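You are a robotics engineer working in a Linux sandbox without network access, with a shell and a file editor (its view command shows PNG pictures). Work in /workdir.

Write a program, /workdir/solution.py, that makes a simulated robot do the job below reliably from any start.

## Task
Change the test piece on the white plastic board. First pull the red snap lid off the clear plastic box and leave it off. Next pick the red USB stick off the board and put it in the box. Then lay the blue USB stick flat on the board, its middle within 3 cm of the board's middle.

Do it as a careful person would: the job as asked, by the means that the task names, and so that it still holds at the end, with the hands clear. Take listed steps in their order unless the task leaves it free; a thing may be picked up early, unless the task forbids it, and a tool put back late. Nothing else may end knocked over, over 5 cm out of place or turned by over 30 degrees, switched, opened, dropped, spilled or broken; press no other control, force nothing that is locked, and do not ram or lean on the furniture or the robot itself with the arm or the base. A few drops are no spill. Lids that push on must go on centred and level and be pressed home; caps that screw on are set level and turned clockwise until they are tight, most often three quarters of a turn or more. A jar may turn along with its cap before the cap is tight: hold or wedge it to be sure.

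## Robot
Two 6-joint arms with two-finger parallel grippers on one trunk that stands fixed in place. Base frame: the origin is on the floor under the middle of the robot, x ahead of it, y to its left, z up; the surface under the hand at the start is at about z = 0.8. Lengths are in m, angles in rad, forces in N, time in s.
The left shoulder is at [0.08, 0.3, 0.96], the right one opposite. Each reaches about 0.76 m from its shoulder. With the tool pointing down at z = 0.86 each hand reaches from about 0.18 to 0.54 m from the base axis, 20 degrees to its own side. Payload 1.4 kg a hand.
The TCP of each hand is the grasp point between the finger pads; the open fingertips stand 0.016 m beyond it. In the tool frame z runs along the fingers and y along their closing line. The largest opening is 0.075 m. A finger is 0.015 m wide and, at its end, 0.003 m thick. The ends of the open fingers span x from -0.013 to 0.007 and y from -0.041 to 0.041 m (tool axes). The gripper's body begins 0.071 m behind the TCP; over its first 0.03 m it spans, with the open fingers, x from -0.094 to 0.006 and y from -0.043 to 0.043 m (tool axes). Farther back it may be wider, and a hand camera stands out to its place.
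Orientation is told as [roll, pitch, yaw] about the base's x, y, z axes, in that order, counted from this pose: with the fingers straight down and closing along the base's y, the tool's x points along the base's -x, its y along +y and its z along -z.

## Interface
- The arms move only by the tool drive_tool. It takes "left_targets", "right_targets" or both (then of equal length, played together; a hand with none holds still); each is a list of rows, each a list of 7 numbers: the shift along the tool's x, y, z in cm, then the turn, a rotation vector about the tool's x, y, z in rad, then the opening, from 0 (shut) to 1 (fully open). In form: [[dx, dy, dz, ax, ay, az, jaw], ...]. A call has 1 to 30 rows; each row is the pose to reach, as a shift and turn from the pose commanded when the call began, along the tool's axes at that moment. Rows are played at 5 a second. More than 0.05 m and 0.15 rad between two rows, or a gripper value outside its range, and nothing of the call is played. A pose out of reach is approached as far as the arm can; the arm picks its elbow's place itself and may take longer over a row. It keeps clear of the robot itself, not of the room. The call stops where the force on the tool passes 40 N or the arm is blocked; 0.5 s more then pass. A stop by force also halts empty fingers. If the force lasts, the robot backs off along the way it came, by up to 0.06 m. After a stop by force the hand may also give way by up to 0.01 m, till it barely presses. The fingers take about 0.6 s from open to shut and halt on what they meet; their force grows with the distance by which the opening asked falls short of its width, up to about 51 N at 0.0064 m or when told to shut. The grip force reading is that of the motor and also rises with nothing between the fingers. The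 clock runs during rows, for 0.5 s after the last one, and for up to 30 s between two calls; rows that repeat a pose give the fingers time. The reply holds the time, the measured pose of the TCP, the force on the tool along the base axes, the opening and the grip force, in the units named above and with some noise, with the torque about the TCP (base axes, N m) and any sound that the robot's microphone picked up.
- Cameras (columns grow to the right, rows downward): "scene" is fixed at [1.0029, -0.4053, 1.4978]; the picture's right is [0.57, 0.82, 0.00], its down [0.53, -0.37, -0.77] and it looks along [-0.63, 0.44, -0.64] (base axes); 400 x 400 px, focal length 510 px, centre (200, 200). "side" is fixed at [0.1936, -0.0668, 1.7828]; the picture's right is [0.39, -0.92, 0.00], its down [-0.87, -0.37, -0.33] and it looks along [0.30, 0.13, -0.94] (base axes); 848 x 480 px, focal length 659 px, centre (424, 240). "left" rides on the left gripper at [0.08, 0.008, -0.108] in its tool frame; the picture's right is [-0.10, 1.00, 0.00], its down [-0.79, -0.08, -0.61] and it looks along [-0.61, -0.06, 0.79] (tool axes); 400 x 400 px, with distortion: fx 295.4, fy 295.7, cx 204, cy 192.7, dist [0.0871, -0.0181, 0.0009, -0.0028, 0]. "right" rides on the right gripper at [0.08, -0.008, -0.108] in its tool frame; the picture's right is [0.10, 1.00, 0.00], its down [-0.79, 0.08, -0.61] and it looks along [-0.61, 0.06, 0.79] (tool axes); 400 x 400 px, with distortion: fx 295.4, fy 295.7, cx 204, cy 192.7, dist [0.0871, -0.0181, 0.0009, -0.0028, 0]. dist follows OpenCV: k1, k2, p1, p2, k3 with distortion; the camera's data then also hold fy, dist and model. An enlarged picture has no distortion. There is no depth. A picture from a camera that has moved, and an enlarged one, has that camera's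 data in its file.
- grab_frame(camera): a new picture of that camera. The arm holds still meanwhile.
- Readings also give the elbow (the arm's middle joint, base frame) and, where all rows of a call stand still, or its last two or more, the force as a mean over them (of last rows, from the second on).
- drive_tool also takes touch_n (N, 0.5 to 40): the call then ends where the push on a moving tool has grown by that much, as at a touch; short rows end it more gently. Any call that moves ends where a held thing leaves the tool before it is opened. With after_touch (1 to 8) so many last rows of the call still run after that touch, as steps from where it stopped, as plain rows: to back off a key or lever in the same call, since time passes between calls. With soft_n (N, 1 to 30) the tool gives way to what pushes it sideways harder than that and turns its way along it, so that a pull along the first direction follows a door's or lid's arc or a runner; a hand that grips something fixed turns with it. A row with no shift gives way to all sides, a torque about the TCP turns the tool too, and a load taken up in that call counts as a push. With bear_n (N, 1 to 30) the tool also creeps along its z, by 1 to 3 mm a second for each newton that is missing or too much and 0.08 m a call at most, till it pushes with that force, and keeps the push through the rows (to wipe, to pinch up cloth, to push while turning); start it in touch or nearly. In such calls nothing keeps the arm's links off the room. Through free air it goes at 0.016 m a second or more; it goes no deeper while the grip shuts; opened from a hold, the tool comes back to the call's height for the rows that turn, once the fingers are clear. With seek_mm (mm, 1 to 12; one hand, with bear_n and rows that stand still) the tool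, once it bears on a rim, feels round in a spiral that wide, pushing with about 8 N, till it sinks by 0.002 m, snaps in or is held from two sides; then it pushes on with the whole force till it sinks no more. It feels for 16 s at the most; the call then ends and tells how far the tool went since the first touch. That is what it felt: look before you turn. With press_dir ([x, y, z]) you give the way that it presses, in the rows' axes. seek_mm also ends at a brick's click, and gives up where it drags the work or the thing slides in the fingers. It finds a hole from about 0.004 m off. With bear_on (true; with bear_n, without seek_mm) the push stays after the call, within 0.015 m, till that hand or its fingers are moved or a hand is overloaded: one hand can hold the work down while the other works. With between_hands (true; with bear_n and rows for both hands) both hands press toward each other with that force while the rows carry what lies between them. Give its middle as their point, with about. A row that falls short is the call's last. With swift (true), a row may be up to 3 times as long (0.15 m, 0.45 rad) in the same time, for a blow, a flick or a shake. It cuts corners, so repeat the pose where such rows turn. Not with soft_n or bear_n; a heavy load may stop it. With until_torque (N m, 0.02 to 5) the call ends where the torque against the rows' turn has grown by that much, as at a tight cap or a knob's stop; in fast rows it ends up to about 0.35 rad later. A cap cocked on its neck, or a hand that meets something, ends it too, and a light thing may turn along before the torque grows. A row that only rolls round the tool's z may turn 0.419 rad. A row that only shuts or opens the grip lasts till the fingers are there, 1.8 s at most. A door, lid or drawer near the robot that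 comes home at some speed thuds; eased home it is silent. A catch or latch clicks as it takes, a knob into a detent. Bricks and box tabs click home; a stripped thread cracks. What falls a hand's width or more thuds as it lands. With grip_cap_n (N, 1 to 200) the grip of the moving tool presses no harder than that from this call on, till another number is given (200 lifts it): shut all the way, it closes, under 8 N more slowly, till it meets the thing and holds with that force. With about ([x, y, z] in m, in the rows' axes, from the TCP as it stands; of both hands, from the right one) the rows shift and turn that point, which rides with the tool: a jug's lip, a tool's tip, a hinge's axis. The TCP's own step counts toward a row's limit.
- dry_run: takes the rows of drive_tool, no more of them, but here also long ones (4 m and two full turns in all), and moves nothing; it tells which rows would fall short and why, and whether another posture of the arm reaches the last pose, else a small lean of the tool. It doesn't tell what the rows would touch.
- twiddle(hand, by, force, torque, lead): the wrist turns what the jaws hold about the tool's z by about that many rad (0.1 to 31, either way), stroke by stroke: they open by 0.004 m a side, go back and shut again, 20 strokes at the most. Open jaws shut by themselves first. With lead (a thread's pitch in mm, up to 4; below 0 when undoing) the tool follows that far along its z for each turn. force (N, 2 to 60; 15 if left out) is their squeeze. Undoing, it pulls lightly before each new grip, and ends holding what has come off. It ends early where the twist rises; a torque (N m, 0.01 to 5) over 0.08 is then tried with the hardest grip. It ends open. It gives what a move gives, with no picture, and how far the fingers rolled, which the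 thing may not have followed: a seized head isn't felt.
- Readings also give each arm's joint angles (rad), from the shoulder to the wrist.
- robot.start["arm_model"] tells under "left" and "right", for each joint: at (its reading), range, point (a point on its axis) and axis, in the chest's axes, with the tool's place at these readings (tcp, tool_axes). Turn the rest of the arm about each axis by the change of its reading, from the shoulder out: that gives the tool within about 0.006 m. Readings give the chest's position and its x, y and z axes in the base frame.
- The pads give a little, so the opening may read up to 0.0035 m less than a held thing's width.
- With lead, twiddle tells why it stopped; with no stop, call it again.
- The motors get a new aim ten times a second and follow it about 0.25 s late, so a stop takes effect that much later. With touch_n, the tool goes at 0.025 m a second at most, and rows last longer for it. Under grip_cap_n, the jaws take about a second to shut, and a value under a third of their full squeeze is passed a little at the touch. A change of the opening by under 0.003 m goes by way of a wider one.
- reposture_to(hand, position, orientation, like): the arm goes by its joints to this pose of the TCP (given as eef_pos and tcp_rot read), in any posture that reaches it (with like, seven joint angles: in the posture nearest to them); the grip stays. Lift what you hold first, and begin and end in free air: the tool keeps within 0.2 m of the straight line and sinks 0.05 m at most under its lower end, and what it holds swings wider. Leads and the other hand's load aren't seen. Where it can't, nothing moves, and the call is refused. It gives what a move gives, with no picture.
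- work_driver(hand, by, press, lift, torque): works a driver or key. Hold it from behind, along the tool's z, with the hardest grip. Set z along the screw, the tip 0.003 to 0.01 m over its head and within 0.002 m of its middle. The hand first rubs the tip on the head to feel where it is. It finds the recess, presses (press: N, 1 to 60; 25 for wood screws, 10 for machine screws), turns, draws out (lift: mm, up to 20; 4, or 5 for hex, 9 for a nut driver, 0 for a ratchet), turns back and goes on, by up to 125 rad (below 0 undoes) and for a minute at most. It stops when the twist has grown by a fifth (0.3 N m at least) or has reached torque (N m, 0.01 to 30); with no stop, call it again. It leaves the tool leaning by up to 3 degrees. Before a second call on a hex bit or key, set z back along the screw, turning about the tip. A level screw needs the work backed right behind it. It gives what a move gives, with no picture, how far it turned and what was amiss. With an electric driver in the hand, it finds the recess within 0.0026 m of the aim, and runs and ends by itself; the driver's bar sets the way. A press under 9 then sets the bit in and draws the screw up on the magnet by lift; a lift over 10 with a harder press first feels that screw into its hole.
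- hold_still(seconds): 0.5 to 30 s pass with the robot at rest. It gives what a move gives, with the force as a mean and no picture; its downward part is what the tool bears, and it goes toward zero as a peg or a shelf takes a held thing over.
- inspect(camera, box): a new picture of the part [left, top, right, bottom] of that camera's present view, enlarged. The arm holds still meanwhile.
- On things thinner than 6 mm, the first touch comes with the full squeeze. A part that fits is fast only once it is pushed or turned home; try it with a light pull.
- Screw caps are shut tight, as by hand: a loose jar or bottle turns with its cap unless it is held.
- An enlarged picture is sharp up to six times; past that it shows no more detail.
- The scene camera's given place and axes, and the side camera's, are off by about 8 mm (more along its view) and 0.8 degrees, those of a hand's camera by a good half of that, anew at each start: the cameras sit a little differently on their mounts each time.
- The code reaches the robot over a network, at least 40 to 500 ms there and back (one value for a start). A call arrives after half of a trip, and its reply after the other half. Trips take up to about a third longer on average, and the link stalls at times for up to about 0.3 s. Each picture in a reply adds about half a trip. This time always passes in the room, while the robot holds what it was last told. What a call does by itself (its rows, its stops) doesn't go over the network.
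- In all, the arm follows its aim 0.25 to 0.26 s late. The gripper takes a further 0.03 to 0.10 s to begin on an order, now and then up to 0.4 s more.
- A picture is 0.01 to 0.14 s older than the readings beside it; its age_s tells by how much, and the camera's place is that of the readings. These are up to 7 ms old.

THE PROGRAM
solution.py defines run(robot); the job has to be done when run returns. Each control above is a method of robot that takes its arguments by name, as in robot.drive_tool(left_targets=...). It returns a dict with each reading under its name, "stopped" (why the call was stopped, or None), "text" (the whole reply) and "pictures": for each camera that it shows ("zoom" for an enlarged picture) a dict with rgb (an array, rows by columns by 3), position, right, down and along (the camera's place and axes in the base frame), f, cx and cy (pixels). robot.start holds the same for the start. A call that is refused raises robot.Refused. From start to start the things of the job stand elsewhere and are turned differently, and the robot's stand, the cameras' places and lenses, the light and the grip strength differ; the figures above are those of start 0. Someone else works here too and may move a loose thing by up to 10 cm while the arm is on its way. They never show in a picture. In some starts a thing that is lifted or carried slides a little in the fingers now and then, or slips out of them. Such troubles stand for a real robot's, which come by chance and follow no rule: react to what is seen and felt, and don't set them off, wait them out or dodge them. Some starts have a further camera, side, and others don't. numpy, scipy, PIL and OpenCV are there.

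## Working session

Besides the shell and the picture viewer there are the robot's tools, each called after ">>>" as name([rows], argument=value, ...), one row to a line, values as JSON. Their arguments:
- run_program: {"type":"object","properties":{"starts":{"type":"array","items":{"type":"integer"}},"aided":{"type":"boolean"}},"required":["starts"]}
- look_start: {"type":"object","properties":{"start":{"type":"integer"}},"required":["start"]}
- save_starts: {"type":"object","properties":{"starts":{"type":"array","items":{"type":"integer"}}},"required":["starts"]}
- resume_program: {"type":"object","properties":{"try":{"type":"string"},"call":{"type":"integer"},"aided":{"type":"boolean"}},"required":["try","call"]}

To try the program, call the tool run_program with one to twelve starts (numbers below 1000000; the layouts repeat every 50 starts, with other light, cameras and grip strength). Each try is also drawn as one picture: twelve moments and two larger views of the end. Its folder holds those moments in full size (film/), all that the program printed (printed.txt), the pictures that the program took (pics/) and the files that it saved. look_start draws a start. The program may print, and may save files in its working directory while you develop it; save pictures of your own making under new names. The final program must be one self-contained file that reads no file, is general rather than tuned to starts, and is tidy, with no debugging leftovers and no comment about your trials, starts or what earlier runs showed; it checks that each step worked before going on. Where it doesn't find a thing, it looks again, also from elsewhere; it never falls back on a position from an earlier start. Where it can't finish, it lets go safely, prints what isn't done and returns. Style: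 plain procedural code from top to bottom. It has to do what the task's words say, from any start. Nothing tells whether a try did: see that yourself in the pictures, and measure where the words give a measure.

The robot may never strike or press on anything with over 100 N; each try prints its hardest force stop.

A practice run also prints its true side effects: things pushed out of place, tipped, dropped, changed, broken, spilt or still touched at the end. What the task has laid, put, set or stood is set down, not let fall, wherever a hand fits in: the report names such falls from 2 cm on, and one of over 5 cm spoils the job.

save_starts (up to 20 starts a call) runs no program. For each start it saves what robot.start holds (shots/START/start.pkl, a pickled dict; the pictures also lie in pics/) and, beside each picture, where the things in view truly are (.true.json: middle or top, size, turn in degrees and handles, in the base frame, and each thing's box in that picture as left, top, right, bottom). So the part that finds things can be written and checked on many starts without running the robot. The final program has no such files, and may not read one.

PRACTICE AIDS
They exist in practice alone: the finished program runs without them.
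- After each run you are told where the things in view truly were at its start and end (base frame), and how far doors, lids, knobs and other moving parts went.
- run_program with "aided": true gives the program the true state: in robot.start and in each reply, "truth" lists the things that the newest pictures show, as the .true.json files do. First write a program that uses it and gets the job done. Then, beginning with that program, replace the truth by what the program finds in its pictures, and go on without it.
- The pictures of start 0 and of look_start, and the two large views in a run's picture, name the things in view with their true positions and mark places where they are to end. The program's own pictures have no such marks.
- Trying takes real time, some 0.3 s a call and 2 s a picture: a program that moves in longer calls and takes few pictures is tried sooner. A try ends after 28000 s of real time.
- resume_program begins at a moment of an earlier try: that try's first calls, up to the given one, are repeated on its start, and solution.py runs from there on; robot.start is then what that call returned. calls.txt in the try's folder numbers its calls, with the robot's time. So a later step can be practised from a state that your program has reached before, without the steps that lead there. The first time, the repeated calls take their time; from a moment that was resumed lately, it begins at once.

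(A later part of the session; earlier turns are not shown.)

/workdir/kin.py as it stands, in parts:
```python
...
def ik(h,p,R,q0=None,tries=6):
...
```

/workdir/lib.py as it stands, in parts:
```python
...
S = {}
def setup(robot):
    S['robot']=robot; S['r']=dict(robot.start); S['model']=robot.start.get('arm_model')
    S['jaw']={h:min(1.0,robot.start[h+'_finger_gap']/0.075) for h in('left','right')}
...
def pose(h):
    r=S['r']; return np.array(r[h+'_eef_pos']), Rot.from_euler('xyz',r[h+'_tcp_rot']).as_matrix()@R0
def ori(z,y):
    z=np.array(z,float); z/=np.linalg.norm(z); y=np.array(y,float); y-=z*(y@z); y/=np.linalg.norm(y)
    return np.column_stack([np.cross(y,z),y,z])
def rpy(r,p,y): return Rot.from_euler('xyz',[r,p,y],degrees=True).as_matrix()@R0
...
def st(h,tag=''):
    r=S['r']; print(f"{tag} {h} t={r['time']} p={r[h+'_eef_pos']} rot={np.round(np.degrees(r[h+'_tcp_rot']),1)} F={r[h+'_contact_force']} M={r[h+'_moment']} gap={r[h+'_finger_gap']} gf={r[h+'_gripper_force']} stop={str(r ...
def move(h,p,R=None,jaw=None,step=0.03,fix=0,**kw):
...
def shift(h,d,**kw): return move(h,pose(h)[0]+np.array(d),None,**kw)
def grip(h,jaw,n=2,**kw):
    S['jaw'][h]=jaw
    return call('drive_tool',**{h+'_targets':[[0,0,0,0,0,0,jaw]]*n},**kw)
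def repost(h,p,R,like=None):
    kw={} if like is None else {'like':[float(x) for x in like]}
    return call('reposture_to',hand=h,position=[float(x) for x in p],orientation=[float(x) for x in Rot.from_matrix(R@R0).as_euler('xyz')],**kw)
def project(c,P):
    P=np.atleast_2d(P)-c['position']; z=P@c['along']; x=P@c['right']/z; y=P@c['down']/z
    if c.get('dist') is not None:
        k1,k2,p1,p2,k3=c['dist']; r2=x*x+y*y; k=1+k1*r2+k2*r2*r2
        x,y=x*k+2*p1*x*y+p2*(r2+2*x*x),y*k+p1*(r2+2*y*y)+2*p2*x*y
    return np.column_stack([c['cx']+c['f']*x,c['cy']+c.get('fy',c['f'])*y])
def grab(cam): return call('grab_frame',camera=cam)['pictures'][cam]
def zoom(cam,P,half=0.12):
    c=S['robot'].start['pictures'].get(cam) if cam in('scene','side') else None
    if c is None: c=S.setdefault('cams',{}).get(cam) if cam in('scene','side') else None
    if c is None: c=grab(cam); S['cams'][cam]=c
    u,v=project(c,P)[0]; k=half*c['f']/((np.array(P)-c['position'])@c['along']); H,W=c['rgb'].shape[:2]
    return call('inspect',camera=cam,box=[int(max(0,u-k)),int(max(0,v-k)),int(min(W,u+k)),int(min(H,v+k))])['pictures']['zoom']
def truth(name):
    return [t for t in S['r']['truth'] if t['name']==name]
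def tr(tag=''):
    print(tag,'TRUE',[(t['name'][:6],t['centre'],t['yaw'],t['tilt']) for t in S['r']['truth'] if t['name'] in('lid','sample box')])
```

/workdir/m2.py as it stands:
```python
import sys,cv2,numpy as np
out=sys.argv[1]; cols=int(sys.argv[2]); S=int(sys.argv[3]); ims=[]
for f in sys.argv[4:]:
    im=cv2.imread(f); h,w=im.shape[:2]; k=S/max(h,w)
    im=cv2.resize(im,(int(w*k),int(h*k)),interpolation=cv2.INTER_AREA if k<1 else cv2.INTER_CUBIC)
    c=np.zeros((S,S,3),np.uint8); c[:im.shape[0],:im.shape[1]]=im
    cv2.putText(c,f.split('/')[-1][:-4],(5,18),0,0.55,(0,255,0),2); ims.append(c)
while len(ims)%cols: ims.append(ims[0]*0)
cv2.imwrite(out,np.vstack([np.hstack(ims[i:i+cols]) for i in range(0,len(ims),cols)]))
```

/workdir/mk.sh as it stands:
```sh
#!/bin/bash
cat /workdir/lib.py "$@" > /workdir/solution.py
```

View /workdir/v/a.png

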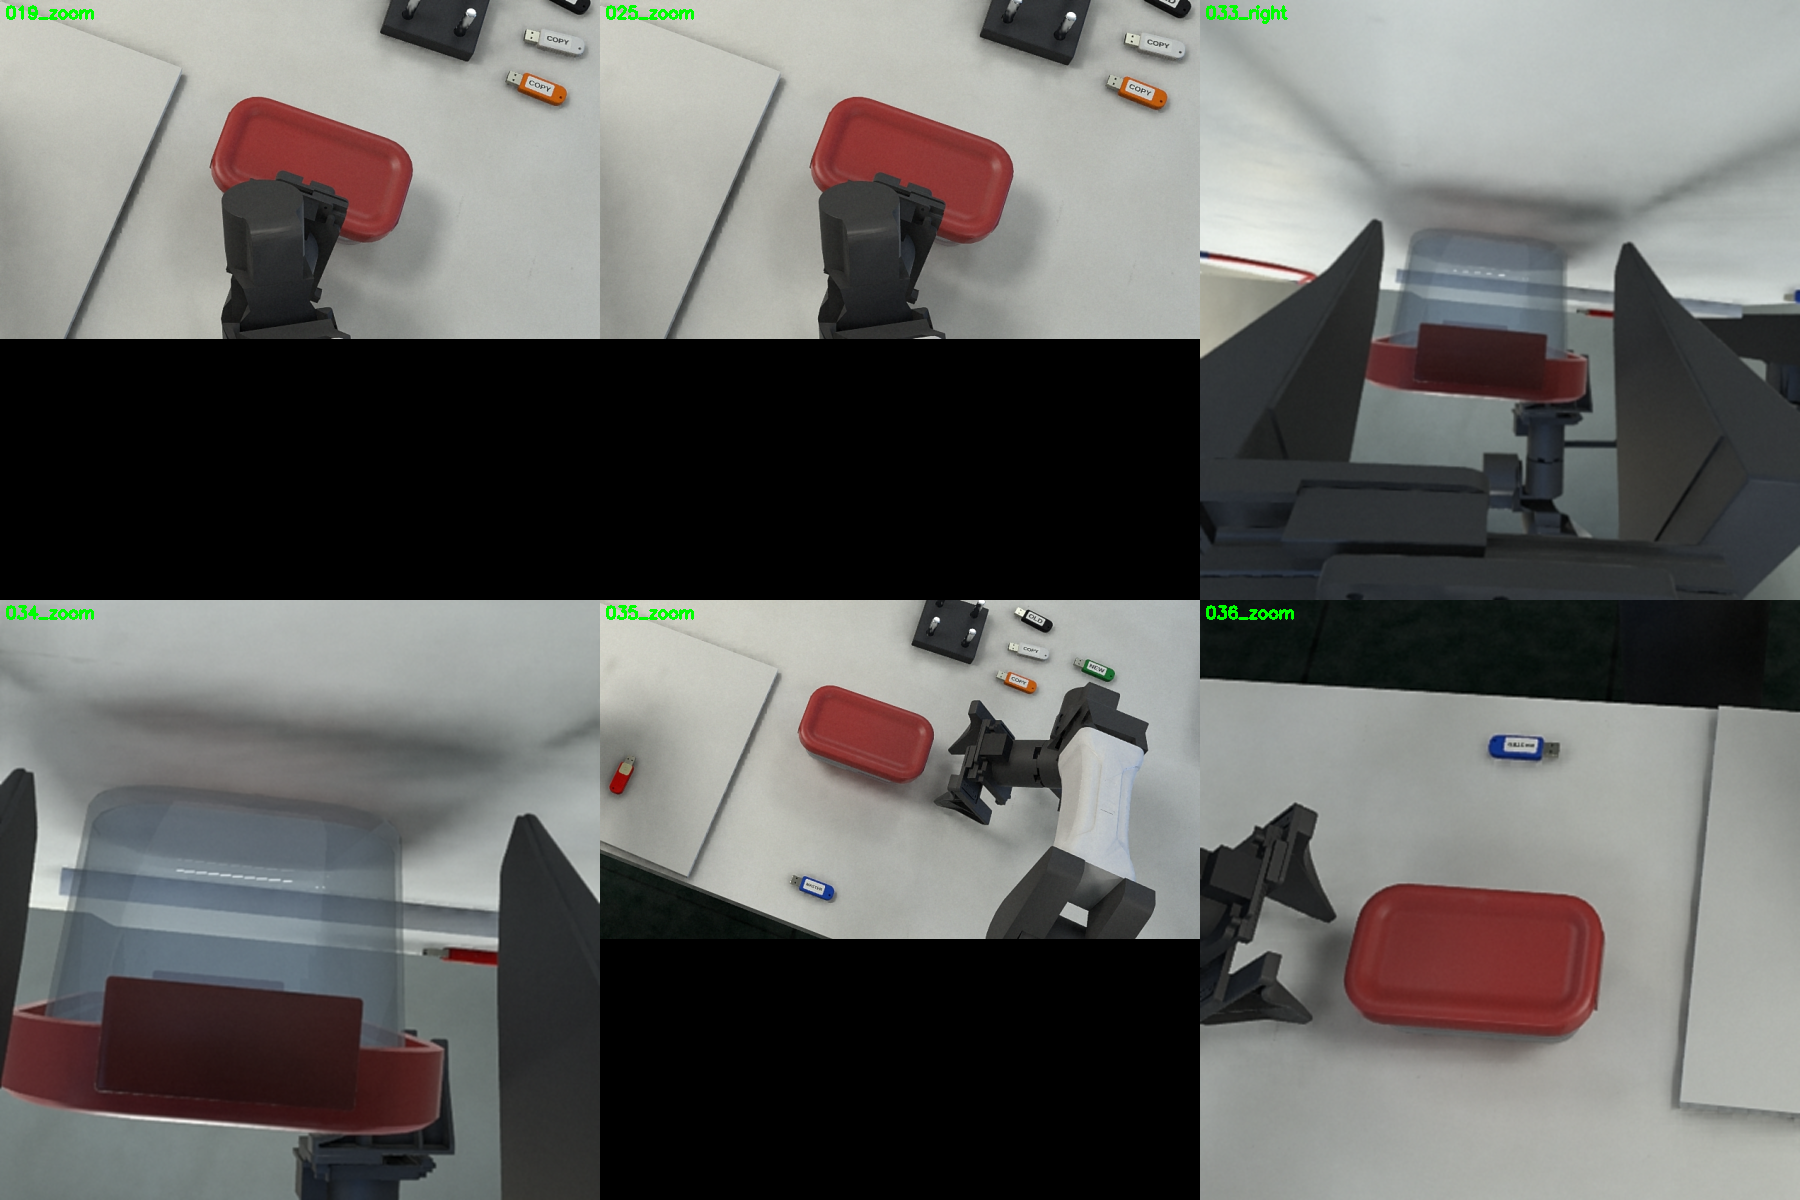

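```bash
cd /workdir; cat > e.py <<'E'
def run(robot):
    setup(robot)
    b=np.array(truth('lid')[0]['centre'])
    shift('right',[0,0,0.04],jaw=0.55); shift('left',[0,0,0.05],jaw=0)
    R=rpy(0,0,0)
    move('right',[b[0],b[1]-0.075,0.90],R,fix=1)
    r=shift('right',[0,0,-0.03],touch_n=8,step=0.004); st('right','pinch')
    grip('right',0,4); st('right'); tr()
    RL=rpy(-35,0,0)
    move('left',[b[0],b[1]+0.12,0.92],RL); st('left')
    move('left',[b[0],b[1]+0.005,0.895],RL,fix=1); st('left')
    r=shift('left',[0,0,-0.04],touch_n=10,step=0.004); st('left','touch')
    zoom('scene',b+[0,0,0.05],0.2)
    shift('left',[0,0,-0.01]); st('left','press')
    for k in range(9):
        shift('right',[0,0,0.005]); st('right'); print('    L',S['r']['left_eef_pos'],S['r']['left_contact_force']); tr()
    zoom('scene',b+[0,0,0.05],0.2); grab('right')
E
./mk.sh e.py
```

```text
(no output)
```

>>> run_program(starts=[2], aided=true)

```text
start 2: the program ran to its end; ended at 23 s after 23 calls; force stops 0; side effects: tub was pushed out of place; tub/cap is still touched; picture: runs/008_start2/film.png
truly, at the start (base frame, m): sample box middle [0.406, -0.17, 0.83], turned -90.0 degrees; usb stick middle [0.509, 0.165, 0.817], turned -16.0 degrees; usb stick middle [0.221, -0.205, 0.804], turned -90.0 degrees; white plastic board middle [0.433, 0.156, 0.806], turned -16.0 degrees; lid middle [0.406, -0.17, 0.859], turned -90.0 degrees; usb stick middle [0.596, -0.35, 0.804], turned -94.0 degrees; usb stick middle [0.651, -0.355, 0.804], turned -85.0 degrees; dowel pin middle [0.664, -0.211, 0.829], turned -90.0 degrees; dowel pin middle [0.664, -0.159, 0.829], turned -90.0 degrees; usb stick middle [0.656, -0.45, 0.804], turned -96.0 degrees; red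 test lead middle [0.695, 0.244, 0.803]; camera target plate middle [0.525, -0.014, 0.813], turned -17.0 degrees; usb stick middle [0.706, -0.35, 0.804], turned -102.0 degrees; pin stand middle [0.69, -0.185, 0.809], turned -90.0 degrees; dowel pin middle [0.716, -0.211, 0.829], turned -90.0 degrees; dowel pin middle [0.716, -0.159, 0.829], turned -90.0 degrees
truly, at the end (base frame, m): sample box middle [0.408, -0.183, 0.842], turned -90.0 degrees; usb stick middle [0.509, 0.165, 0.817], turned -16.0 degrees; usb stick middle [0.221, -0.205, 0.804], turned -90.0 degrees; white plastic board middle [0.433, 0.156, 0.806], turned -16.0 degrees; lid middle [0.408, -0.178, 0.871], turned -90.0 degrees; camera target plate middle [0.525, -0.014, 0.813], turned -17.0 degrees; usb stick middle [0.596, -0.35, 0.804], turned -94.0 degrees; dowel pin middle [0.664, -0.159, 0.829], turned -90.0 degrees; dowel pin middle [0.664, -0.211, 0.829], turned -90.0 degrees; usb stick middle [0.651, -0.355, 0.804], turned -85.0 degrees; pin stand middle [0.69, -0.185, 0.809], turned -90.0 degrees; usb stick middle [0.601, -0.455, 0.804], turned -87.0 degrees; dowel pin middle [0.716, -0.211, 0.829], turned -90.0 degrees; dowel pin middle [0.716, -0.159, 0.829], turned -90.0 degrees; usb stick middle [0.706, -0.35, 0.804], turned -102.0 degrees; usb stick middle [0.656, -0.45, 0.804], turned -96.0 degrees
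[0.4098, -0.2455, 0.8813] rot=[-0.2 -0.6 -0.1] F=[-4.1, -0.3, -3.6] M=[0.0, 0.0, -0.01] gap=0.0106 gf=54.8 stop=None
    L [0.406, -0.1663, 0.885] [5.6, -4.6, 3.6]
 TRUE [('sample', [0.406, -0.169, 0.83], -90.0, 0), ('lid', [0.406, -0.169, 0.859], -90.0, 0)]
 right t=17.4 p=[0.4109, -0.2468, 0.8831] rot=[-0.7 -0.8 -0.1] F=[-0.1, -0.2, -4.7] M=[-0.12, -0.06, 0.02] gap=0.0106 gf=55.2 stop=None
    L [0.4074, -0.1681, 0.8858] [3.4, -3.0, 2.9]
 TRUE [('sample', [0.408, -0.171, 0.831], -90.0, 1), ('lid', [0.408, -0.17, 0.86], -90.0, 1)]
 right t=18.2 p=[0.4112, -0.2484, 0.8852] rot=[-1.2 -0.7 -0.2] F=[-1.8, -0.5, -5.6] M=[-0.21, -0.11, -0.01] gap=0.0106 gf=54.7 stop=None
    L [0.4076, -0.1695, 0.887] [4.4, -3.7, 3.7]
 TRUE [('sample', [0.408, -0.173, 0.832], -90.0, 1), ('lid', [0.408, -0.172, 0.861], -90.0, 1)]
 right t=19.0 p=[0.4109, -0.2502, 0.889] rot=[-1.8 -0.5 -0.1] F=[-4.4, -0.3, -6.1] M=[-0.2, -0.1, -0.01] gap=0.0106 gf=55.2 stop=None
    L [0.4078, -0.1713, 0.8886] [4.6, -3.6, 3.8]
 TRUE [('sample', [0.408, -0.176, 0.834], -90.0, 3), ('lid', [0.408, -0.175, 0.863], -90.0, 3)]
 right t=19.8 p=[0.4111, -0.2503, 0.8943] rot=[-2.  -0.2 -0.1] F=[-3.4, -0.9, -5.6] M=[-0.25, -0.1, 0.01] gap=0.0106 gf=54.6 stop=None
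    L [0.4074, -0.1714, 0.8926] [-7.5, 6.7, 1.6]
 TRUE [('sample', [0.408, -0.177, 0.838], -90.0, 4), ('lid', [0.408, -0.175, 0.867], -90.0, 4)]
 right t=20.5 p=[0.4114, -0.2508, 0.8973] rot=[-2.  -0.1 -0.2] F=[-3.7, -0.6, -6.5] M=[-0.25, -0.13, -0.04] gap=0.0109 gf=54.8 stop=None
    L [0.4077, -0.1717, 0.8929] [-3.5, 3.9, 0.9]
 TRUE [('sample', [0.408, -0.179, 0.838], -90.0, 6), ('lid', [0.408, -0.176, 0.867], -90.0, 6)]
 right t=21.3 p=[0.4115, -0.2513, 0.9] rot=[-2.1 -0.1 -0.2] F=[-3.2, -0.6, -7.5] M=[-0.16, -0.13, 0.01] gap=0.0109 gf=54.7 stop=None
    L [0.4083, -0.1724, 0.8939] [-1.8, 2.4, 2.5]
 TRUE [('sample', [0.408, -0.18, 0.839], -90.0, 7), ('lid', [0.408, -0.176, 0.868], -90.0, 7)]
 right t=22.1 p=[0.4117, -0.2522, 0.9041] rot=[-2.3  0.  -0.2] F=[-4.3, -0.7, -7.1] M=[-0.21, -0.15, 0.0] gap=0.0106 gf=54.9 stop=None
    L [0.4082, -0.1733, 0.8959] [-1.9, 0.8, 2.5]
 TRUE [('sample', [0.408, -0.182, 0.841], -90.0, 9), ('lid', [0.408, -0.178, 0.869], -90.0, 9)]
 right t=22.9 p=[0.4116, -0.2518, 0.9074] rot=[-2.4  0.1 -0.2] F=[-2.2, -0.3, -6.8] M=[-0.15, -0.12, -0.05] gap=0.0106 gf=54.9 stop=None
    L [0.4085, -0.1738, 0.8974] [0.5, 0.9, 3.4]
 TRUE [('sample', [0.408, -0.183, 0.842], -90.0, 10), ('lid', [0.408, -0.178, 0.871], -90.0, 10)]
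```

```bash
cd /workdir; head -5 runs/008_start2/printed.txt | cut -c1-220; cat runs/008_start2/calls.txt | head -16 | tr '\n' ';'; cat > e.py <<'E'
def run(robot):
    setup(robot)
    S['jaw']={'left':0,'right':0}
    b=np.array([0.406,-0.17,0.859])
    st('left'); st('right')
    for k in range(5):
        shift('left',[0,0,-0.012]); st('left','press')
    for k in range(8):
        shift('right',[0,0,0.008]); st('right'); print('    L',S['r']['left_eef_pos'],S['r']['left_contact_force']); tr()
    zoom('scene',b+[0,0,0.05],0.2); grab('right')
E
./mk.sh e.py
```

```text
pinch right t=6.7 p=[0.4107, -0.2446, 0.8807] rot=[ 0.  -0.7 -0.1] F=[-1.5, -0.5, 0.1] M=[-0.02, 0.0, 0.01] gap=0.0409 gf=0.0 stop=stopped in row 8 (right hand): the force on the tool changed by as much as 
 right t=8.3 p=[0.4109, -0.2446, 0.8806] rot=[ 0.  -0.8 -0.1] F=[1.8, -0.7, 0.6] M=[0.06, 0.04, 0.02] gap=0.0106 gf=54.7 stop=None
 TRUE [('sample', [0.406, -0.168, 0.83], -90.0, 0), ('lid', [0.406, -0.168, 0.859], -90.0, 0)]
 left t=11.3 p=[0.4051, -0.0478, 0.9232] rot=[-34.7  -0.2   0. ] F=[-1.1, 0.8, 1.9] M=[0.1, 0.0, -0.03] gap=0.0 gf=27.4 stop=None
 left t=13.6 p=[0.4065, -0.1657, 0.8936] rot=[-35.3  -0.1  -0.1] F=[1.2, -1.6, 0.5] M=[-0.05, 0.03, -0.02] gap=0.0 gf=27.1 stop=None
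1 1.5 s drive_tool;2 2.5 s drive_tool;3 3.5 s drive_tool;4 4.2 s drive_tool;5 6.7 s drive_tool;6 8.3 s drive_tool;7 11.3 s drive_tool;8 12.8 s drive_tool;9 13.6 s drive_tool;10 15.0 s drive_tool;11 15.1 s inspect;12 15.9 s drive_tool;13 16.7 s drive_tool;14 17.4 s drive_tool;15 18.2 s drive_tool;16 19.0 s drive_tool;
```

>>> resume_program(try="runs/008_start2", call=10, aided=true)

```text
start 2: the program ran to its end; ended at 25 s after 16 calls; force stops 0; side effects: tub/cap is still touched; picture: runs/009_start2/film.png
truly, at the start (base frame, m): sample box middle [0.406, -0.17, 0.83], turned -90.0 degrees; usb stick middle [0.509, 0.165, 0.817], turned -16.0 degrees; usb stick middle [0.221, -0.205, 0.804], turned -90.0 degrees; white plastic board middle [0.433, 0.156, 0.806], turned -16.0 degrees; lid middle [0.406, -0.17, 0.859], turned -90.0 degrees; usb stick middle [0.596, -0.35, 0.804], turned -94.0 degrees; usb stick middle [0.651, -0.355, 0.804], turned -85.0 degrees; dowel pin middle [0.664, -0.211, 0.829], turned -90.0 degrees; dowel pin middle [0.664, -0.159, 0.829], turned -90.0 degrees; usb stick middle [0.656, -0.45, 0.804], turned -96.0 degrees; red test lead middle [0.695, 0.244, 0.803]; camera target plate middle [0.525, -0.014, 0.813], turned -17.0 degrees; usb stick middle [0.706, -0.35, 0.804], turned -102.0 degrees; pin stand middle [0.69, -0.185, 0.809], turned -90.0 degrees; dowel pin middle [0.716, -0.211, 0.829], turned -90.0 degrees; dowel pin middle [0.716, -0.159, 0.829], turned -90.0 degrees
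truly, at the end (base frame, m): sample box middle [0.418, -0.182, 0.83], turned -87.0 degrees; usb stick middle [0.509, 0.165, 0.817], turned -16.0 degrees; usb stick middle [0.221, -0.205, 0.804], turned -90.0 degrees; white plastic board middle [0.433, 0.156, 0.806], turned -16.0 degrees; lid middle [0.418, -0.182, 0.859], turned -87.0 degrees; camera target plate middle [0.525, -0.014, 0.813], turned -17.0 degrees; usb stick middle [0.596, -0.35, 0.804], turned -94.0 degrees; dowel pin middle [0.664, -0.211, 0.829], turned -90.0 degrees; dowel pin middle [0.664, -0.159, 0.829], turned -90.0 degrees; pin stand middle [0.69, -0.185, 0.809], turned -90.0 degrees; usb stick middle [0.651, -0.355, 0.804], turned -85.0 degrees; dowel pin middle [0.716, -0.211, 0.829], turned -90.0 degrees; dowel pin middle [0.716, -0.159, 0.829], turned -90.0 degrees; usb stick middle [0.601, -0.455, 0.804], turned -87.0 degrees; usb stick middle [0.706, -0.35, 0.804], turned -102.0 degrees; usb stick middle [0.656, -0.45, 0.804], turned -96.0 degrees
=[0.4073, -0.1698, 0.8824] rot=[-39.6   0.5  -0.8] F=[4.9, -0.8, 10.6] M=[0.14, -0.02, -0.02] gap=0.0 gf=27.4 stop=None
press left t=19.0 p=[0.4079, -0.171, 0.8815] rot=[-40.9   0.2  -1. ] F=[2.3, 1.8, 12.6] M=[0.13, 0.0, -0.01] gap=0.0 gf=27.4 stop=None
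 right t=19.8 p=[0.4112, -0.25, 0.8813] rot=[-0.8 -0.7 -0.2] F=[-3.0, -3.0, -4.7] M=[0.34, 0.12, -0.08] gap=0.0106 gf=55.3 stop=None
    L [0.4081, -0.1717, 0.8818] [1.6, 1.9, 10.3]
 TRUE [('sample', [0.408, -0.174, 0.83], -90.0, 0), ('lid', [0.408, -0.174, 0.859], -90.0, 0)]
 right t=20.5 p=[0.4128, -0.2536, 0.8848] rot=[-1.9 -1.  -0.2] F=[-5.2, -3.2, -7.0] M=[0.04, -0.04, -0.03] gap=0.0106 gf=54.9 stop=None
    L [0.4103, -0.1754, 0.8828] [-1.4, 4.1, 11.2]
 TRUE [('sample', [0.411, -0.179, 0.832], -90.0, 1), ('lid', [0.41, -0.178, 0.861], -90.0, 1)]
 right t=21.3 p=[0.4159, -0.2566, 0.8893] rot=[-2.9 -1.5 -0.3] F=[-5.0, -3.5, -8.2] M=[-0.08, -0.15, -0.01] gap=0.0106 gf=55.1 stop=None
    L [0.4133, -0.1785, 0.8852] [-0.6, 5.3, 9.7]
 TRUE [('sample', [0.414, -0.184, 0.834], -90.0, 3), ('lid', [0.414, -0.182, 0.863], -90.0, 3)]
 right t=22.1 p=[0.417, -0.2585, 0.8939] rot=[-3.5 -1.4 -0.3] F=[-1.5, -3.0, -10.2] M=[-0.12, -0.18, -0.05] gap=0.0106 gf=55.2 stop=None
    L [0.4145, -0.1805, 0.8872] [-2.6, 4.1, 9.3]
 TRUE [('sample', [0.415, -0.187, 0.836], -90.0, 5), ('lid', [0.415, -0.185, 0.865], -91.0, 5)]
 right t=22.8 p=[0.4178, -0.2601, 0.8998] rot=[-3.7 -1.3 -0.4] F=[-5.4, -2.7, -10.0] M=[-0.11, -0.13, -0.05] gap=0.0106 gf=55.2 stop=None
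    L [0.4156, -0.1822, 0.89] [-1.3, 4.1, 9.8]
 TRUE [('sample', [0.416, -0.191, 0.839], -91.0, 7), ('lid', [0.416, -0.187, 0.868], -91.0, 7)]
 right t=23.6 p=[0.4185, -0.2607, 0.906] rot=[-3.8 -1.2 -0.4] F=[-0.5, -1.6, -10.2] M=[-0.14, -0.17, -0.07] gap=0.0109 gf=55.1 stop=None
    L [0.4162, -0.1832, 0.8929] [-1.3, 3.6, 10.8]
 TRUE [('sample', [0.417, -0.193, 0.841], -91.0, 9), ('lid', [0.417, -0.188, 0.87], -91.0, 9)]
 right t=24.4 p=[0.4192, -0.2616, 0.9136] rot=[-3.9 -1.1 -0.5] F=[-2.9, -2.8, -12.2] M=[-0.09, -0.14, -0.08] gap=0.0106 gf=54.5 stop=None
    L [0.4172, -0.1847, 0.8964] [-0.6, 3.3, 10.7]
 TRUE [('sample', [0.418, -0.197, 0.845], -91.0, 12), ('lid', [0.418, -0.19, 0.873], -91.0, 12)]
 right t=25.1 p=[0.4145, -0.2559, 0.9303] rot=[-2.1 -0.1 -0.2] F=[1.5, -1.2, -2.8] M=[-0.05, -0.04, 0.07] gap=0.0 gf=31.7 stop=None
    L [0.4183, -0.1816, 0.8809] [0.0, 3.8, 8.8]
 TRUE [('sample', [0.418, -0.182, 0.83], -87.0, 0), ('lid', [0.418, -0.182, 0.859], -87.0, 0)]
```

```bash
cd /workdir; cat > e.py <<'E'
import pickle
def run(robot):
    setup(robot)
    c=robot.start['pictures']['scene']; out=[]
    P=np.array([0.42,-0.05,0.97])
    v=c['position']-P; v/=np.linalg.norm(v)
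    shift('right',[0,0,0.08]); shift('left',[0,0,0.08])
    for k,(R,jaw) in enumerate(((ori([0.6,0,-0.8],-v),1),(ori([0.6,0,-0.8],np.cross(v,[0.6,0,-0.8])*-1),1))):
        if R[1,1]<0 and k: R=R@np.diag([-1,-1,1])
        try: repost('right',P,R)
        except robot.Refused as e: print(e); continue
        st('right')
        z=zoom('scene',pose('right')[0]-0.05*R[:,2],0.11); out.append((z,pose('right')))
    pickle.dump(out,open('g.pkl','wb'))
E
./mk.sh e.py
```

```text
(no output)
```

>>> run_program(starts=[14])

```text
start 14: the program ran to its end; ended at 6 s after 6 calls; force stops 0; side effects: none; picture: runs/010_start14/film.png
truly, at the start (base frame, m): sample box middle [0.55, -0.117, 0.83], turned -90.0 degrees; usb stick middle [0.403, 0.169, 0.817], turned 178.0 degrees; usb stick middle [0.353, -0.119, 0.804], turned -90.0 degrees; white plastic board middle [0.474, 0.197, 0.806], turned 178.0 degrees; camera target plate middle [0.342, 0.339, 0.813], turned 177.0 degrees; lid middle [0.55, -0.117, 0.859], turned -90.0 degrees; usb stick middle [0.74, -0.297, 0.804], turned -94.0 degrees; usb stick middle [0.745, -0.402, 0.804], turned -87.0 degrees; dowel pin middle [0.764, -0.211, 0.829], turned -90.0 degrees; dowel pin middle [0.764, -0.159, 0.829], turned -90.0 degrees; usb stick middle [0.795, -0.302, 0.804], turned -85.0 degrees; red test lead middle [0.795, 0.244, 0.803]; pin stand middle [0.79, -0.185, 0.809], turned -90.0 degrees; usb stick middle [0.8, -0.397, 0.804], turned -96.0 degrees; dowel pin middle [0.816, -0.211, 0.829], turned -90.0 degrees; dowel pin middle [0.816, -0.159, 0.829], turned -90.0 degrees
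truly, at the end (base frame, m): sample box middle [0.55, -0.117, 0.83], turned -90.0 degrees; usb stick middle [0.403, 0.169, 0.817], turned 178.0 degrees; usb stick middle [0.353, -0.119, 0.804], turned -90.0 degrees; white plastic board middle [0.474, 0.197, 0.806], turned 178.0 degrees; camera target plate middle [0.342, 0.339, 0.813], turned 177.0 degrees; lid middle [0.55, -0.117, 0.859], turned -90.0 degrees; dowel pin middle [0.764, -0.159, 0.829], turned -90.0 degrees; dowel pin middle [0.764, -0.211, 0.829], turned -90.0 degrees; pin stand middle [0.79, -0.185, 0.809], turned -90.0 degrees; crimp pin middle [0.804, 0.044, 0.803], turned -59.0 degrees; red test lead middle [0.795, 0.244, 0.803]; dowel pin middle [0.816, -0.159, 0.829], turned -90.0 degrees; usb stick middle [0.74, -0.297, 0.804], turned -94.0 degrees
 right t=4.1 p=[0.4207, -0.0473, 0.9665] rot=[-36.3   3.7  95.3] F=[0.1, 0.1, -0.4] M=[0.07, 0.01, 0.09] gap=0.0749 gf=0.1 stop=None
 right t=5.9 p=[0.4189, -0.0509, 0.9624] rot=[ -6.2 -35.9   9.3] F=[-3.8, -4.3, -4.0] M=[-0.06, -0.11, 0.01] gap=0.0749 gf=0.1 stop=None
```

```bash
cd /workdir; cat > t.py <<'E'
from lib import *
import pickle
out=pickle.load(open('runs/010_start14/g.pkl','rb')); ims=[]
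for k,(z,(p,R)) in enumerate(out):
    im=cv2.resize(np.clip(z['rgb'][:,:,::-1]*1.6,0,255).astype(np.uint8),None,fx=2.2,fy=2.2,interpolation=cv2.INTER_CUBIC)
    for a in np.arange(-0.1,0.101,0.02):
        for b in np.arange(-0.14,0.021,0.02):
            q=p+(R@[a,0.04*np.sign((z['position']-p)@R[:,1]),b] if k==0 else R@[0,a,b]); u=project(z,q)[0]*2.2
            cv2.circle(im,(int(u[0]),int(u[1])),2 if abs(a)+abs(b)>1e-6 else 5,(0,0,255),-1)
    ims.append(im)
cv2.imwrite('v/a.png',np.hstack(ims))
E
python3 t.py
```

```text
(no output)
```

View /workdir/v/a.png

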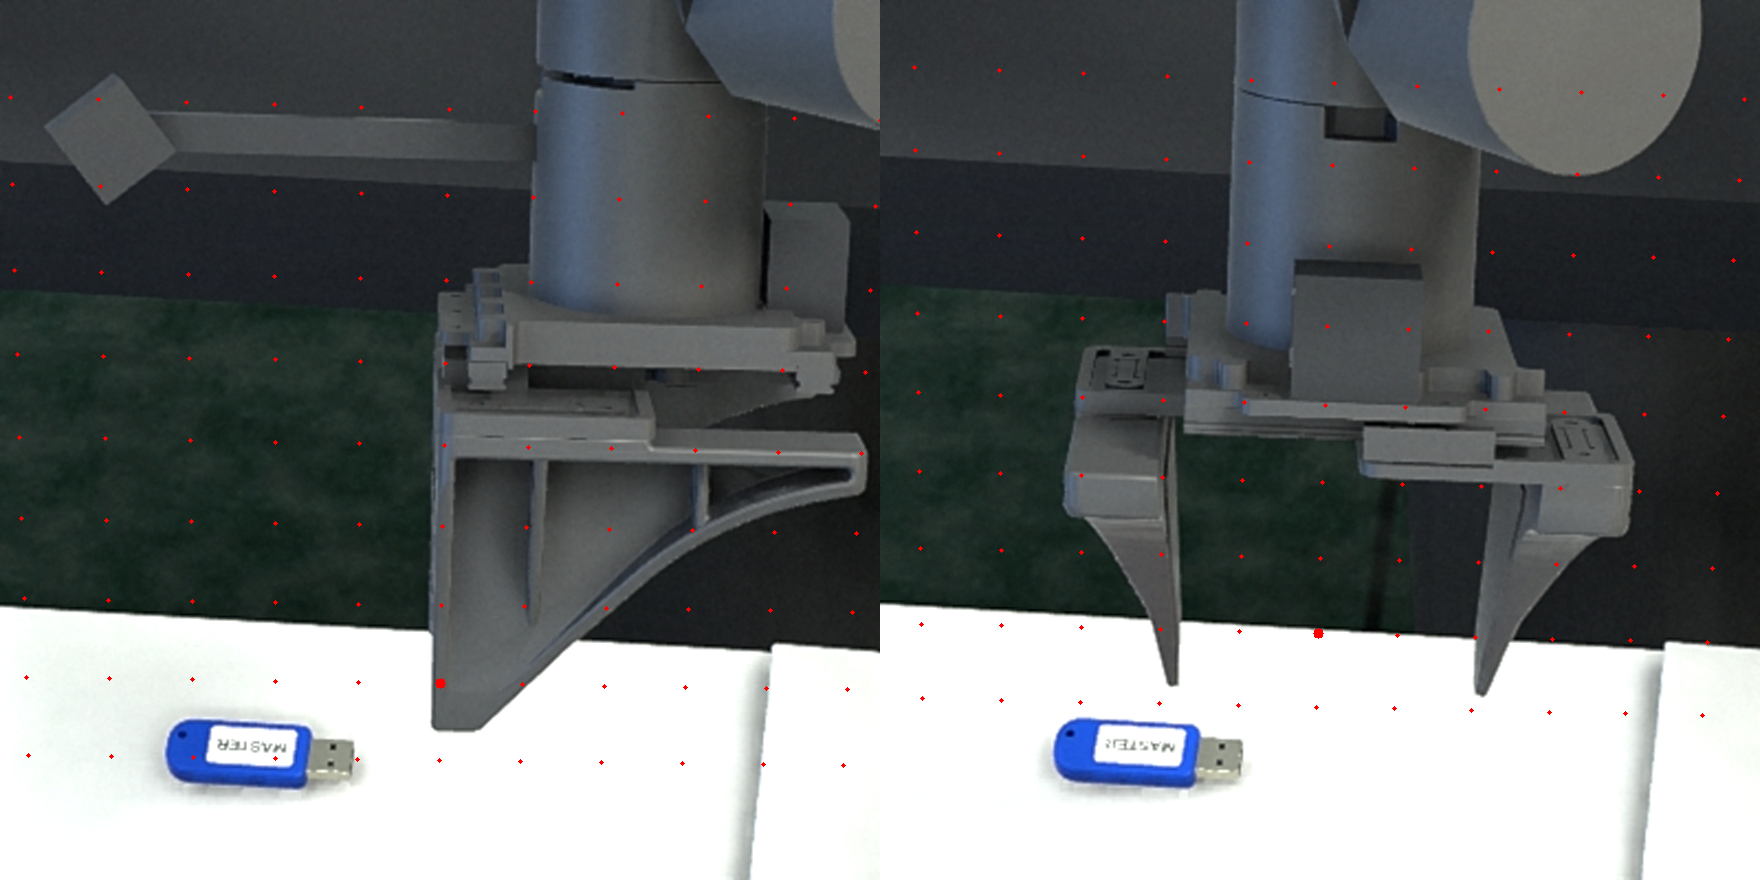

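```bash
cd /workdir; cat > t.py <<'E'
from kin import *
def m(b): return '%.2f'%b[2] if b[1]<1e-3 else ' -- '
print('B right, right end')
for tilt in (20,30):
  for by in (-0.07,-0.17,-0.28):
    print(tilt,by,' '.join(f"{x}:{m(ik('right',np.array([x,by-0.065,0.817]),rpy(0,tilt,-90),tries=3))}" for x in (0.39,0.45,0.5,0.53,0.55,0.57,0.59)))
print('B left, left end')
for by in (-0.07,-0.17,-0.28):
    print(by,' '.join(f"{x}:{m(ik('left',np.array([x,by+0.065,0.817]),rpy(0,30,90),tries=3))}" for x in (0.39,0.45,0.5,0.53,0.55,0.57,0.59)))
print('A left long side near rim, pointing -y')
for p in (30,50):
  for by in (-0.07,-0.12,-0.17,-0.22,-0.28):
    print(p,by,' '.join(f"{x}:{m(ik('left',np.array([x-0.043,by,0.878]),rpy(0,-p,-90),tries=3))}" for x in (0.39,0.45,0.5,0.53,0.55,0.57,0.59)))
print('right pinch right end')
for p in (0,15,30):
  for by in (-0.07,-0.17,-0.28):
    print(p,by,' '.join(f"{x}:{m(ik('right',np.array([x,by-0.078,0.9]),rpy(0,-p,0),tries=2))}" for x in (0.39,0.45,0.5,0.53,0.55,0.57,0.59)))
E
python3 t.py
```

```text
B right, right end
20 -0.07 0.39:0.28 0.45:0.31 0.5:0.33 0.53:0.34 0.55:0.34 0.57:0.35 0.59:0.15
20 -0.17 0.39:0.60 0.45:0.58 0.5:0.57 0.53:0.51 0.55:0.42 0.57:0.31 0.59:0.05
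20 -0.28 0.39:0.69 0.45:0.57 0.5:0.43 0.53:0.31 0.55:0.19 0.57: --  0.59: -- 
30 -0.07 0.39:0.34 0.45:0.36 0.5:0.37 0.53:0.38 0.55:0.39 0.57:0.39 0.59:0.29
30 -0.17 0.39:0.68 0.45:0.65 0.5:0.60 0.53:0.50 0.55:0.41 0.57:0.29 0.59: -- 
30 -0.28 0.39:0.60 0.45:0.49 0.5:0.34 0.53:0.20 0.55:0.03 0.57: --  0.59: -- 
B left, left end
-0.07 0.39: --  0.45: --  0.5:0.04 0.53:0.06 0.55:0.08 0.57:0.09 0.59: -- 
-0.17 0.39: --  0.45: --  0.5: --  0.53: --  0.55: --  0.57: --  0.59: -- 
-0.28 0.39: --  0.45: --  0.5: --  0.53: --  0.55: --  0.57: --  0.59: -- 
A left long side near rim, pointing -y
30 -0.07 0.39:0.90 0.45:0.74 0.5:0.55 0.53:0.29 0.55: --  0.57: --  0.59: -- 
30 -0.12 0.39:0.83 0.45:0.64 0.5: --  0.53: --  0.55: --  0.57: --  0.59: -- 
30 -0.17 0.39:0.69 0.45: --  0.5: --  0.53: --  0.55: --  0.57: --  0.59: -- 
30 -0.22 0.39: --  0.45: --  0.5: --  0.53: --  0.55: --  0.57: --  0.59: -- 
30 -0.28 0.39: --  0.45: --  0.5: --  0.53: --  0.55: --  0.57: --  0.59: -- 
50 -0.07 0.39:0.95 0.45:0.89 0.5:0.85 0.53:0.83 0.55:0.82 0.57:0.75 0.59:0.34
50 -0.12 0.39:1.00 0.45:0.94 0.5:0.90 0.53:0.88 0.55:0.67 0.57: --  0.59: -- 
50 -0.17 0.39:1.05 0.45:0.99 0.5:0.84 0.53:0.41 0.55: --  0.57: --  0.59: -- 
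50 -0.22 0.39:1.09 0.45:0.86 0.5: --  0.53: --  0.55: --  0.57: --  0.59: -- 
50 -0.28 0.39:0.72 0.45: --  0.5: --  0.53: --  0.55: --  0.57: --  0.59: -- 
right pinch right end
0 -0.07 0.39:0.39 0.45:0.23 0.5: --  0.53: --  0.55: --  0.57: --  0.59: -- 
0 -0.17 0.39:0.44 0.45:0.30 0.5:0.09 0.53: --  0.55: --  0.57: --  0.59: -- 
0 -0.28 0.39:0.44 0.45:0.30 0.5:0.09 0.53: --  0.55: --  0.57: --  0.59: -- 
15 -0.07 0.39:0.71 0.45:0.63 0.5:0.51 0.53:0.39 0.55:0.26 0.57: --  0.59: -- 
15 -0.17 0.39:0.77 0.45:0.69 0.5:0.59 0.53:0.50 0.55:0.42 0.57:0.29 0.59: -- 
15 -0.28 0.39:0.76 0.45:0.69 0.5:0.59 0.53:0.50 0.55:0.41 0.57:0.28 0.59: -- 
30 -0.07 0.39:1.01 0.45:1.01 0.5:0.95 0.53:0.89 0.55:0.85 0.57:0.79 0.59:0.71
30 -0.17 0.39:0.86 0.45:1.08 0.5:1.02 0.53:0.97 0.55:0.93 0.57:0.88 0.59:0.82
30 -0.28 0.39:0.86 0.45:1.08 0.5:1.02 0.53:0.97 0.55:0.93 0.57:0.88 0.59:0.82
```

```bash
cd /workdir; cat > e.py <<'E'
def run(robot):
    setup(robot)
    b=np.array(truth('lid')[0]['centre'])
    shift('right',[0,0,0.04]); shift('left',[0,0,0.06])
    R=rpy(0,27,-90)
    move('right',[b[0],b[1]-0.13,0.92],R); st('right')
    move('right',[b[0],b[1]-0.12,0.84],R,fix=1); st('right')
    shift('right',[0,0,-0.04],touch_n=8,step=0.004); st('right','table')
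    zt=pose('right')[0][2]
    grab('right'); zoom('scene',b+[0,-0.08,0],0.15)
    for k in range(7):
        move('right',[b[0],b[1]-0.11+0.01*k,zt+0.001],R,step=0.004); st('right'); tr()
    grab('right'); zoom('scene',b+[0,-0.08,0],0.15)
    grip('right',0,4); st('right'); tr()
    grab('right'); zoom('scene',b+[0,-0.08,0],0.15)
    shift('right',[0,0,0.04],step=0.01); st('right'); tr()
    grab('right'); zoom('scene',b+[0,-0.08,0],0.15)
E
./mk.sh e.py
```

```text
(no output)
```

>>> run_program(starts=[17], aided=true)

```text
start 17: the program ran to its end; ended at 24 s after 23 calls; force stops 0; side effects: tub/cap is still touched; picture: runs/011_start17/film.png
truly, at the start (base frame, m): sample box middle [0.448, -0.12, 0.83], turned -90.0 degrees; usb stick middle [0.53, 0.251, 0.817], turned -25.0 degrees; usb stick middle [0.31, -0.163, 0.804], turned -90.0 degrees; white plastic board middle [0.454, 0.253, 0.806], turned -25.0 degrees; lid middle [0.448, -0.12, 0.859], turned -90.0 degrees; usb stick middle [0.638, -0.3, 0.804], turned -94.0 degrees; camera target plate middle [0.519, 0.071, 0.813], turned -26.0 degrees; usb stick middle [0.693, -0.305, 0.804], turned -85.0 degrees; dowel pin middle [0.714, -0.161, 0.829], turned -90.0 degrees; red test lead middle [0.745, 0.294, 0.803]; usb stick middle [0.748, -0.3, 0.804], turned -102.0 degrees; dowel pin middle [0.714, -0.109, 0.829], turned -90.0 degrees; pin stand middle [0.74, -0.135, 0.809], turned -90.0 degrees; dowel pin middle [0.766, -0.161, 0.829], turned -90.0 degrees; crimp pin middle [0.754, 0.094, 0.803], turned -59.0 degrees; dowel pin middle [0.766, -0.109, 0.829], turned -90.0 degrees
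truly, at the end (base frame, m): sample box middle [0.463, -0.08, 0.834], turned -98.0 degrees; usb stick middle [0.53, 0.251, 0.817], turned -25.0 degrees; usb stick middle [0.31, -0.163, 0.804], turned -90.0 degrees; white plastic board middle [0.454, 0.253, 0.806], turned -25.0 degrees; lid middle [0.463, -0.078, 0.863], turned -98.0 degrees; usb stick middle [0.638, -0.3, 0.804], turned -94.0 degrees; camera target plate middle [0.519, 0.071, 0.813], turned -26.0 degrees; dowel pin middle [0.714, -0.161, 0.829], turned -90.0 degrees; dowel pin middle [0.714, -0.109, 0.829], turned -90.0 degrees; usb stick middle [0.693, -0.305, 0.804], turned -85.0 degrees; pin stand middle [0.74, -0.135, 0.809], turned -90.0 degrees; dowel pin middle [0.766, -0.161, 0.829], turned -90.0 degrees; dowel pin middle [0.766, -0.109, 0.829], turned -90.0 degrees; usb stick middle [0.748, -0.3, 0.804], turned -102.0 degrees; red test lead middle [0.745, 0.294, 0.803]; crimp pin middle [0.754, 0.094, 0.803], turned -59.0 degrees
.2504, 0.9224] rot=[  0.2  26.4 -89.4] F=[2.9, -1.1, 0.8] M=[-0.05, 0.08, 0.1] gap=0.075 gf=0.1 stop=None
 right t=7.8 p=[0.4463, -0.2393, 0.8383] rot=[ -0.5  27.4 -90.6] F=[-2.2, 0.5, 0.9] M=[0.0, -0.02, 0.03] gap=0.075 gf=0.1 stop=None
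table right t=10.8 p=[0.4469, -0.2384, 0.817] rot=[ -0.7  28.5 -90.9] F=[-0.4, -0.1, 0.3] M=[-0.04, -0.02, -0.01] gap=0.075 gf=0.0 stop=stopped in row 11 (right hand): the force on the tool changed by as much as
 right t=12.3 p=[0.4484, -0.2293, 0.8172] rot=[ -0.3  26.6 -89.6] F=[2.3, -0.4, 0.3] M=[0.06, 0.03, 0.05] gap=0.075 gf=0.2 stop=None
 TRUE [('sample', [0.448, -0.12, 0.83], -90.0, 0), ('lid', [0.448, -0.12, 0.859], -90.0, 0)]
 right t=13.6 p=[0.4488, -0.2219, 0.8176] rot=[ -0.3  26.5 -90.3] F=[3.9, -1.0, -0.4] M=[-0.06, 0.0, 0.01] gap=0.075 gf=0.1 stop=None
 TRUE [('sample', [0.448, -0.12, 0.83], -90.0, 0), ('lid', [0.448, -0.12, 0.859], -90.0, 0)]
 right t=14.8 p=[0.4485, -0.2133, 0.8175] rot=[  0.3  26.6 -90.1] F=[2.7, -2.9, -0.5] M=[-0.04, -0.08, -0.03] gap=0.075 gf=0.1 stop=None
 TRUE [('sample', [0.448, -0.12, 0.83], -90.0, 0), ('lid', [0.448, -0.12, 0.859], -90.0, 0)]
 right t=16.2 p=[0.4476, -0.1969, 0.8181] rot=[  0.3  27.2 -89.6] F=[2.2, -0.7, 0.5] M=[-0.08, 0.0, 0.03] gap=0.075 gf=0.0 stop=None
 TRUE [('sample', [0.448, -0.12, 0.83], -90.0, 0), ('lid', [0.448, -0.12, 0.859], -90.0, 0)]
 right t=17.3 p=[0.4467, -0.1895, 0.8181] rot=[ -0.3  27.2 -89.7] F=[2.1, -0.9, -0.6] M=[-0.05, -0.02, 0.03] gap=0.075 gf=0.0 stop=None
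 TRUE [('sample', [0.448, -0.12, 0.83], -90.0, 0), ('lid', [0.448, -0.12, 0.859], -90.0, 0)]
 right t=18.5 p=[0.4478, -0.1809, 0.8181] rot=[ -0.4  27.1 -90.6] F=[3.4, -1.1, -0.5] M=[0.0, 0.04, 0.05] gap=0.075 gf=0.1 stop=None
 TRUE [('sample', [0.449, -0.118, 0.83], -91.0, 0), ('lid', [0.449, -0.118, 0.859], -91.0, 0)]
 right t=19.7 p=[0.4477, -0.1679, 0.8183] rot=[  0.   27.  -89.8] F=[6.1, 0.0, -1.1] M=[-0.04, 0.0, 0.01] gap=0.075 gf=0.1 stop=None
 TRUE [('sample', [0.453, -0.109, 0.83], -94.0, 0), ('lid', [0.453, -0.109, 0.859], -94.0, 0)]
 right t=22.1 p=[0.4493, -0.1683, 0.817] rot=[  0.3  27.  -90.1] F=[2.0, -0.4, -1.1] M=[0.01, -0.03, 0.02] gap=0.0 gf=38.0 stop=None
 TRUE [('sample', [0.463, -0.083, 0.83], -98.0, 0), ('lid', [0.463, -0.083, 0.859], -98.0, 0)]
 right t=24.0 p=[0.4447, -0.1684, 0.8503] rot=[ -1.   26.9 -90.7] F=[3.4, 0.5, -2.8] M=[0.04, -0.07, 0.01] gap=0.0 gf=37.6 stop=None
 TRUE [('sample', [0.463, -0.08, 0.834], -98.0, 3), ('lid', [0.463, -0.078, 0.863], -98.0, 3)]
```

```bash
cd /workdir; python3 m2.py v/a.png 4 480 $(ls runs/011_start17/pics/*.png | grep -v 000_ | head -4)
```

```text
(no output)
```

View /workdir/v/a.png

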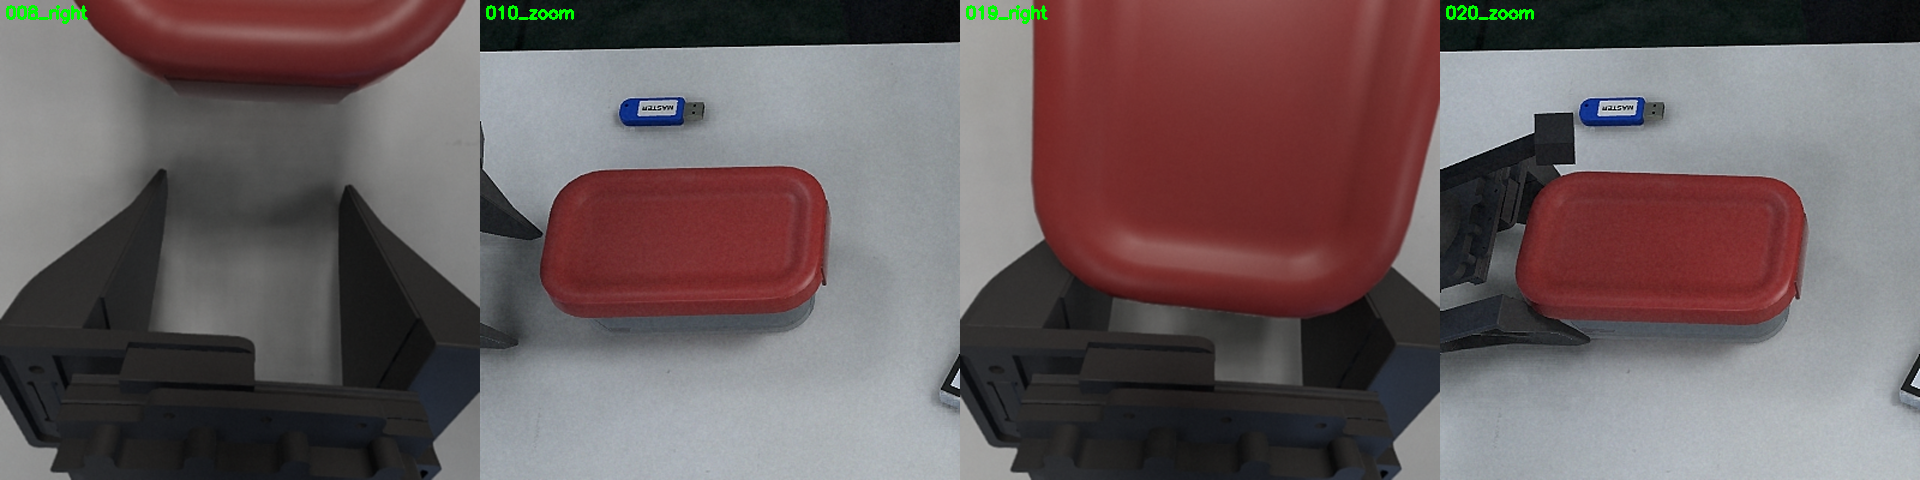

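```bash
cd /workdir; cat > e.py <<'E'
def run(robot):
    setup(robot)
    S['jaw']={'left':1,'right':0}
    R=rpy(0,27,-90)
    for z,d in ((0.869,0.088),(0.817,0.074),(0.827,0.076),(0.837,0.078),(0.869,0.088)):
        b=np.array(truth('sample box')[0]['centre'])
        move('right',[b[0],b[1]-0.112,z],R,fix=1)
        move('right',[b[0],b[1]-d+0.002,z],R,step=0.004); st('right',f'z {z}'); tr()
        print('rel',np.array(truth('sample box')[0]['centre'])-pose('right')[0])
        shift('right',[0,-0.02,0])
E
./mk.sh e.py; head -8 runs/011_start17/calls.txt | tr '\n' ';'
```

```text
1 1.0 s drive_tool;2 2.2 s drive_tool;3 5.8 s drive_tool;4 7.0 s drive_tool;5 7.8 s drive_tool;6 10.8 s drive_tool;7 10.9 s grab_frame;8 11.1 s inspect;
```

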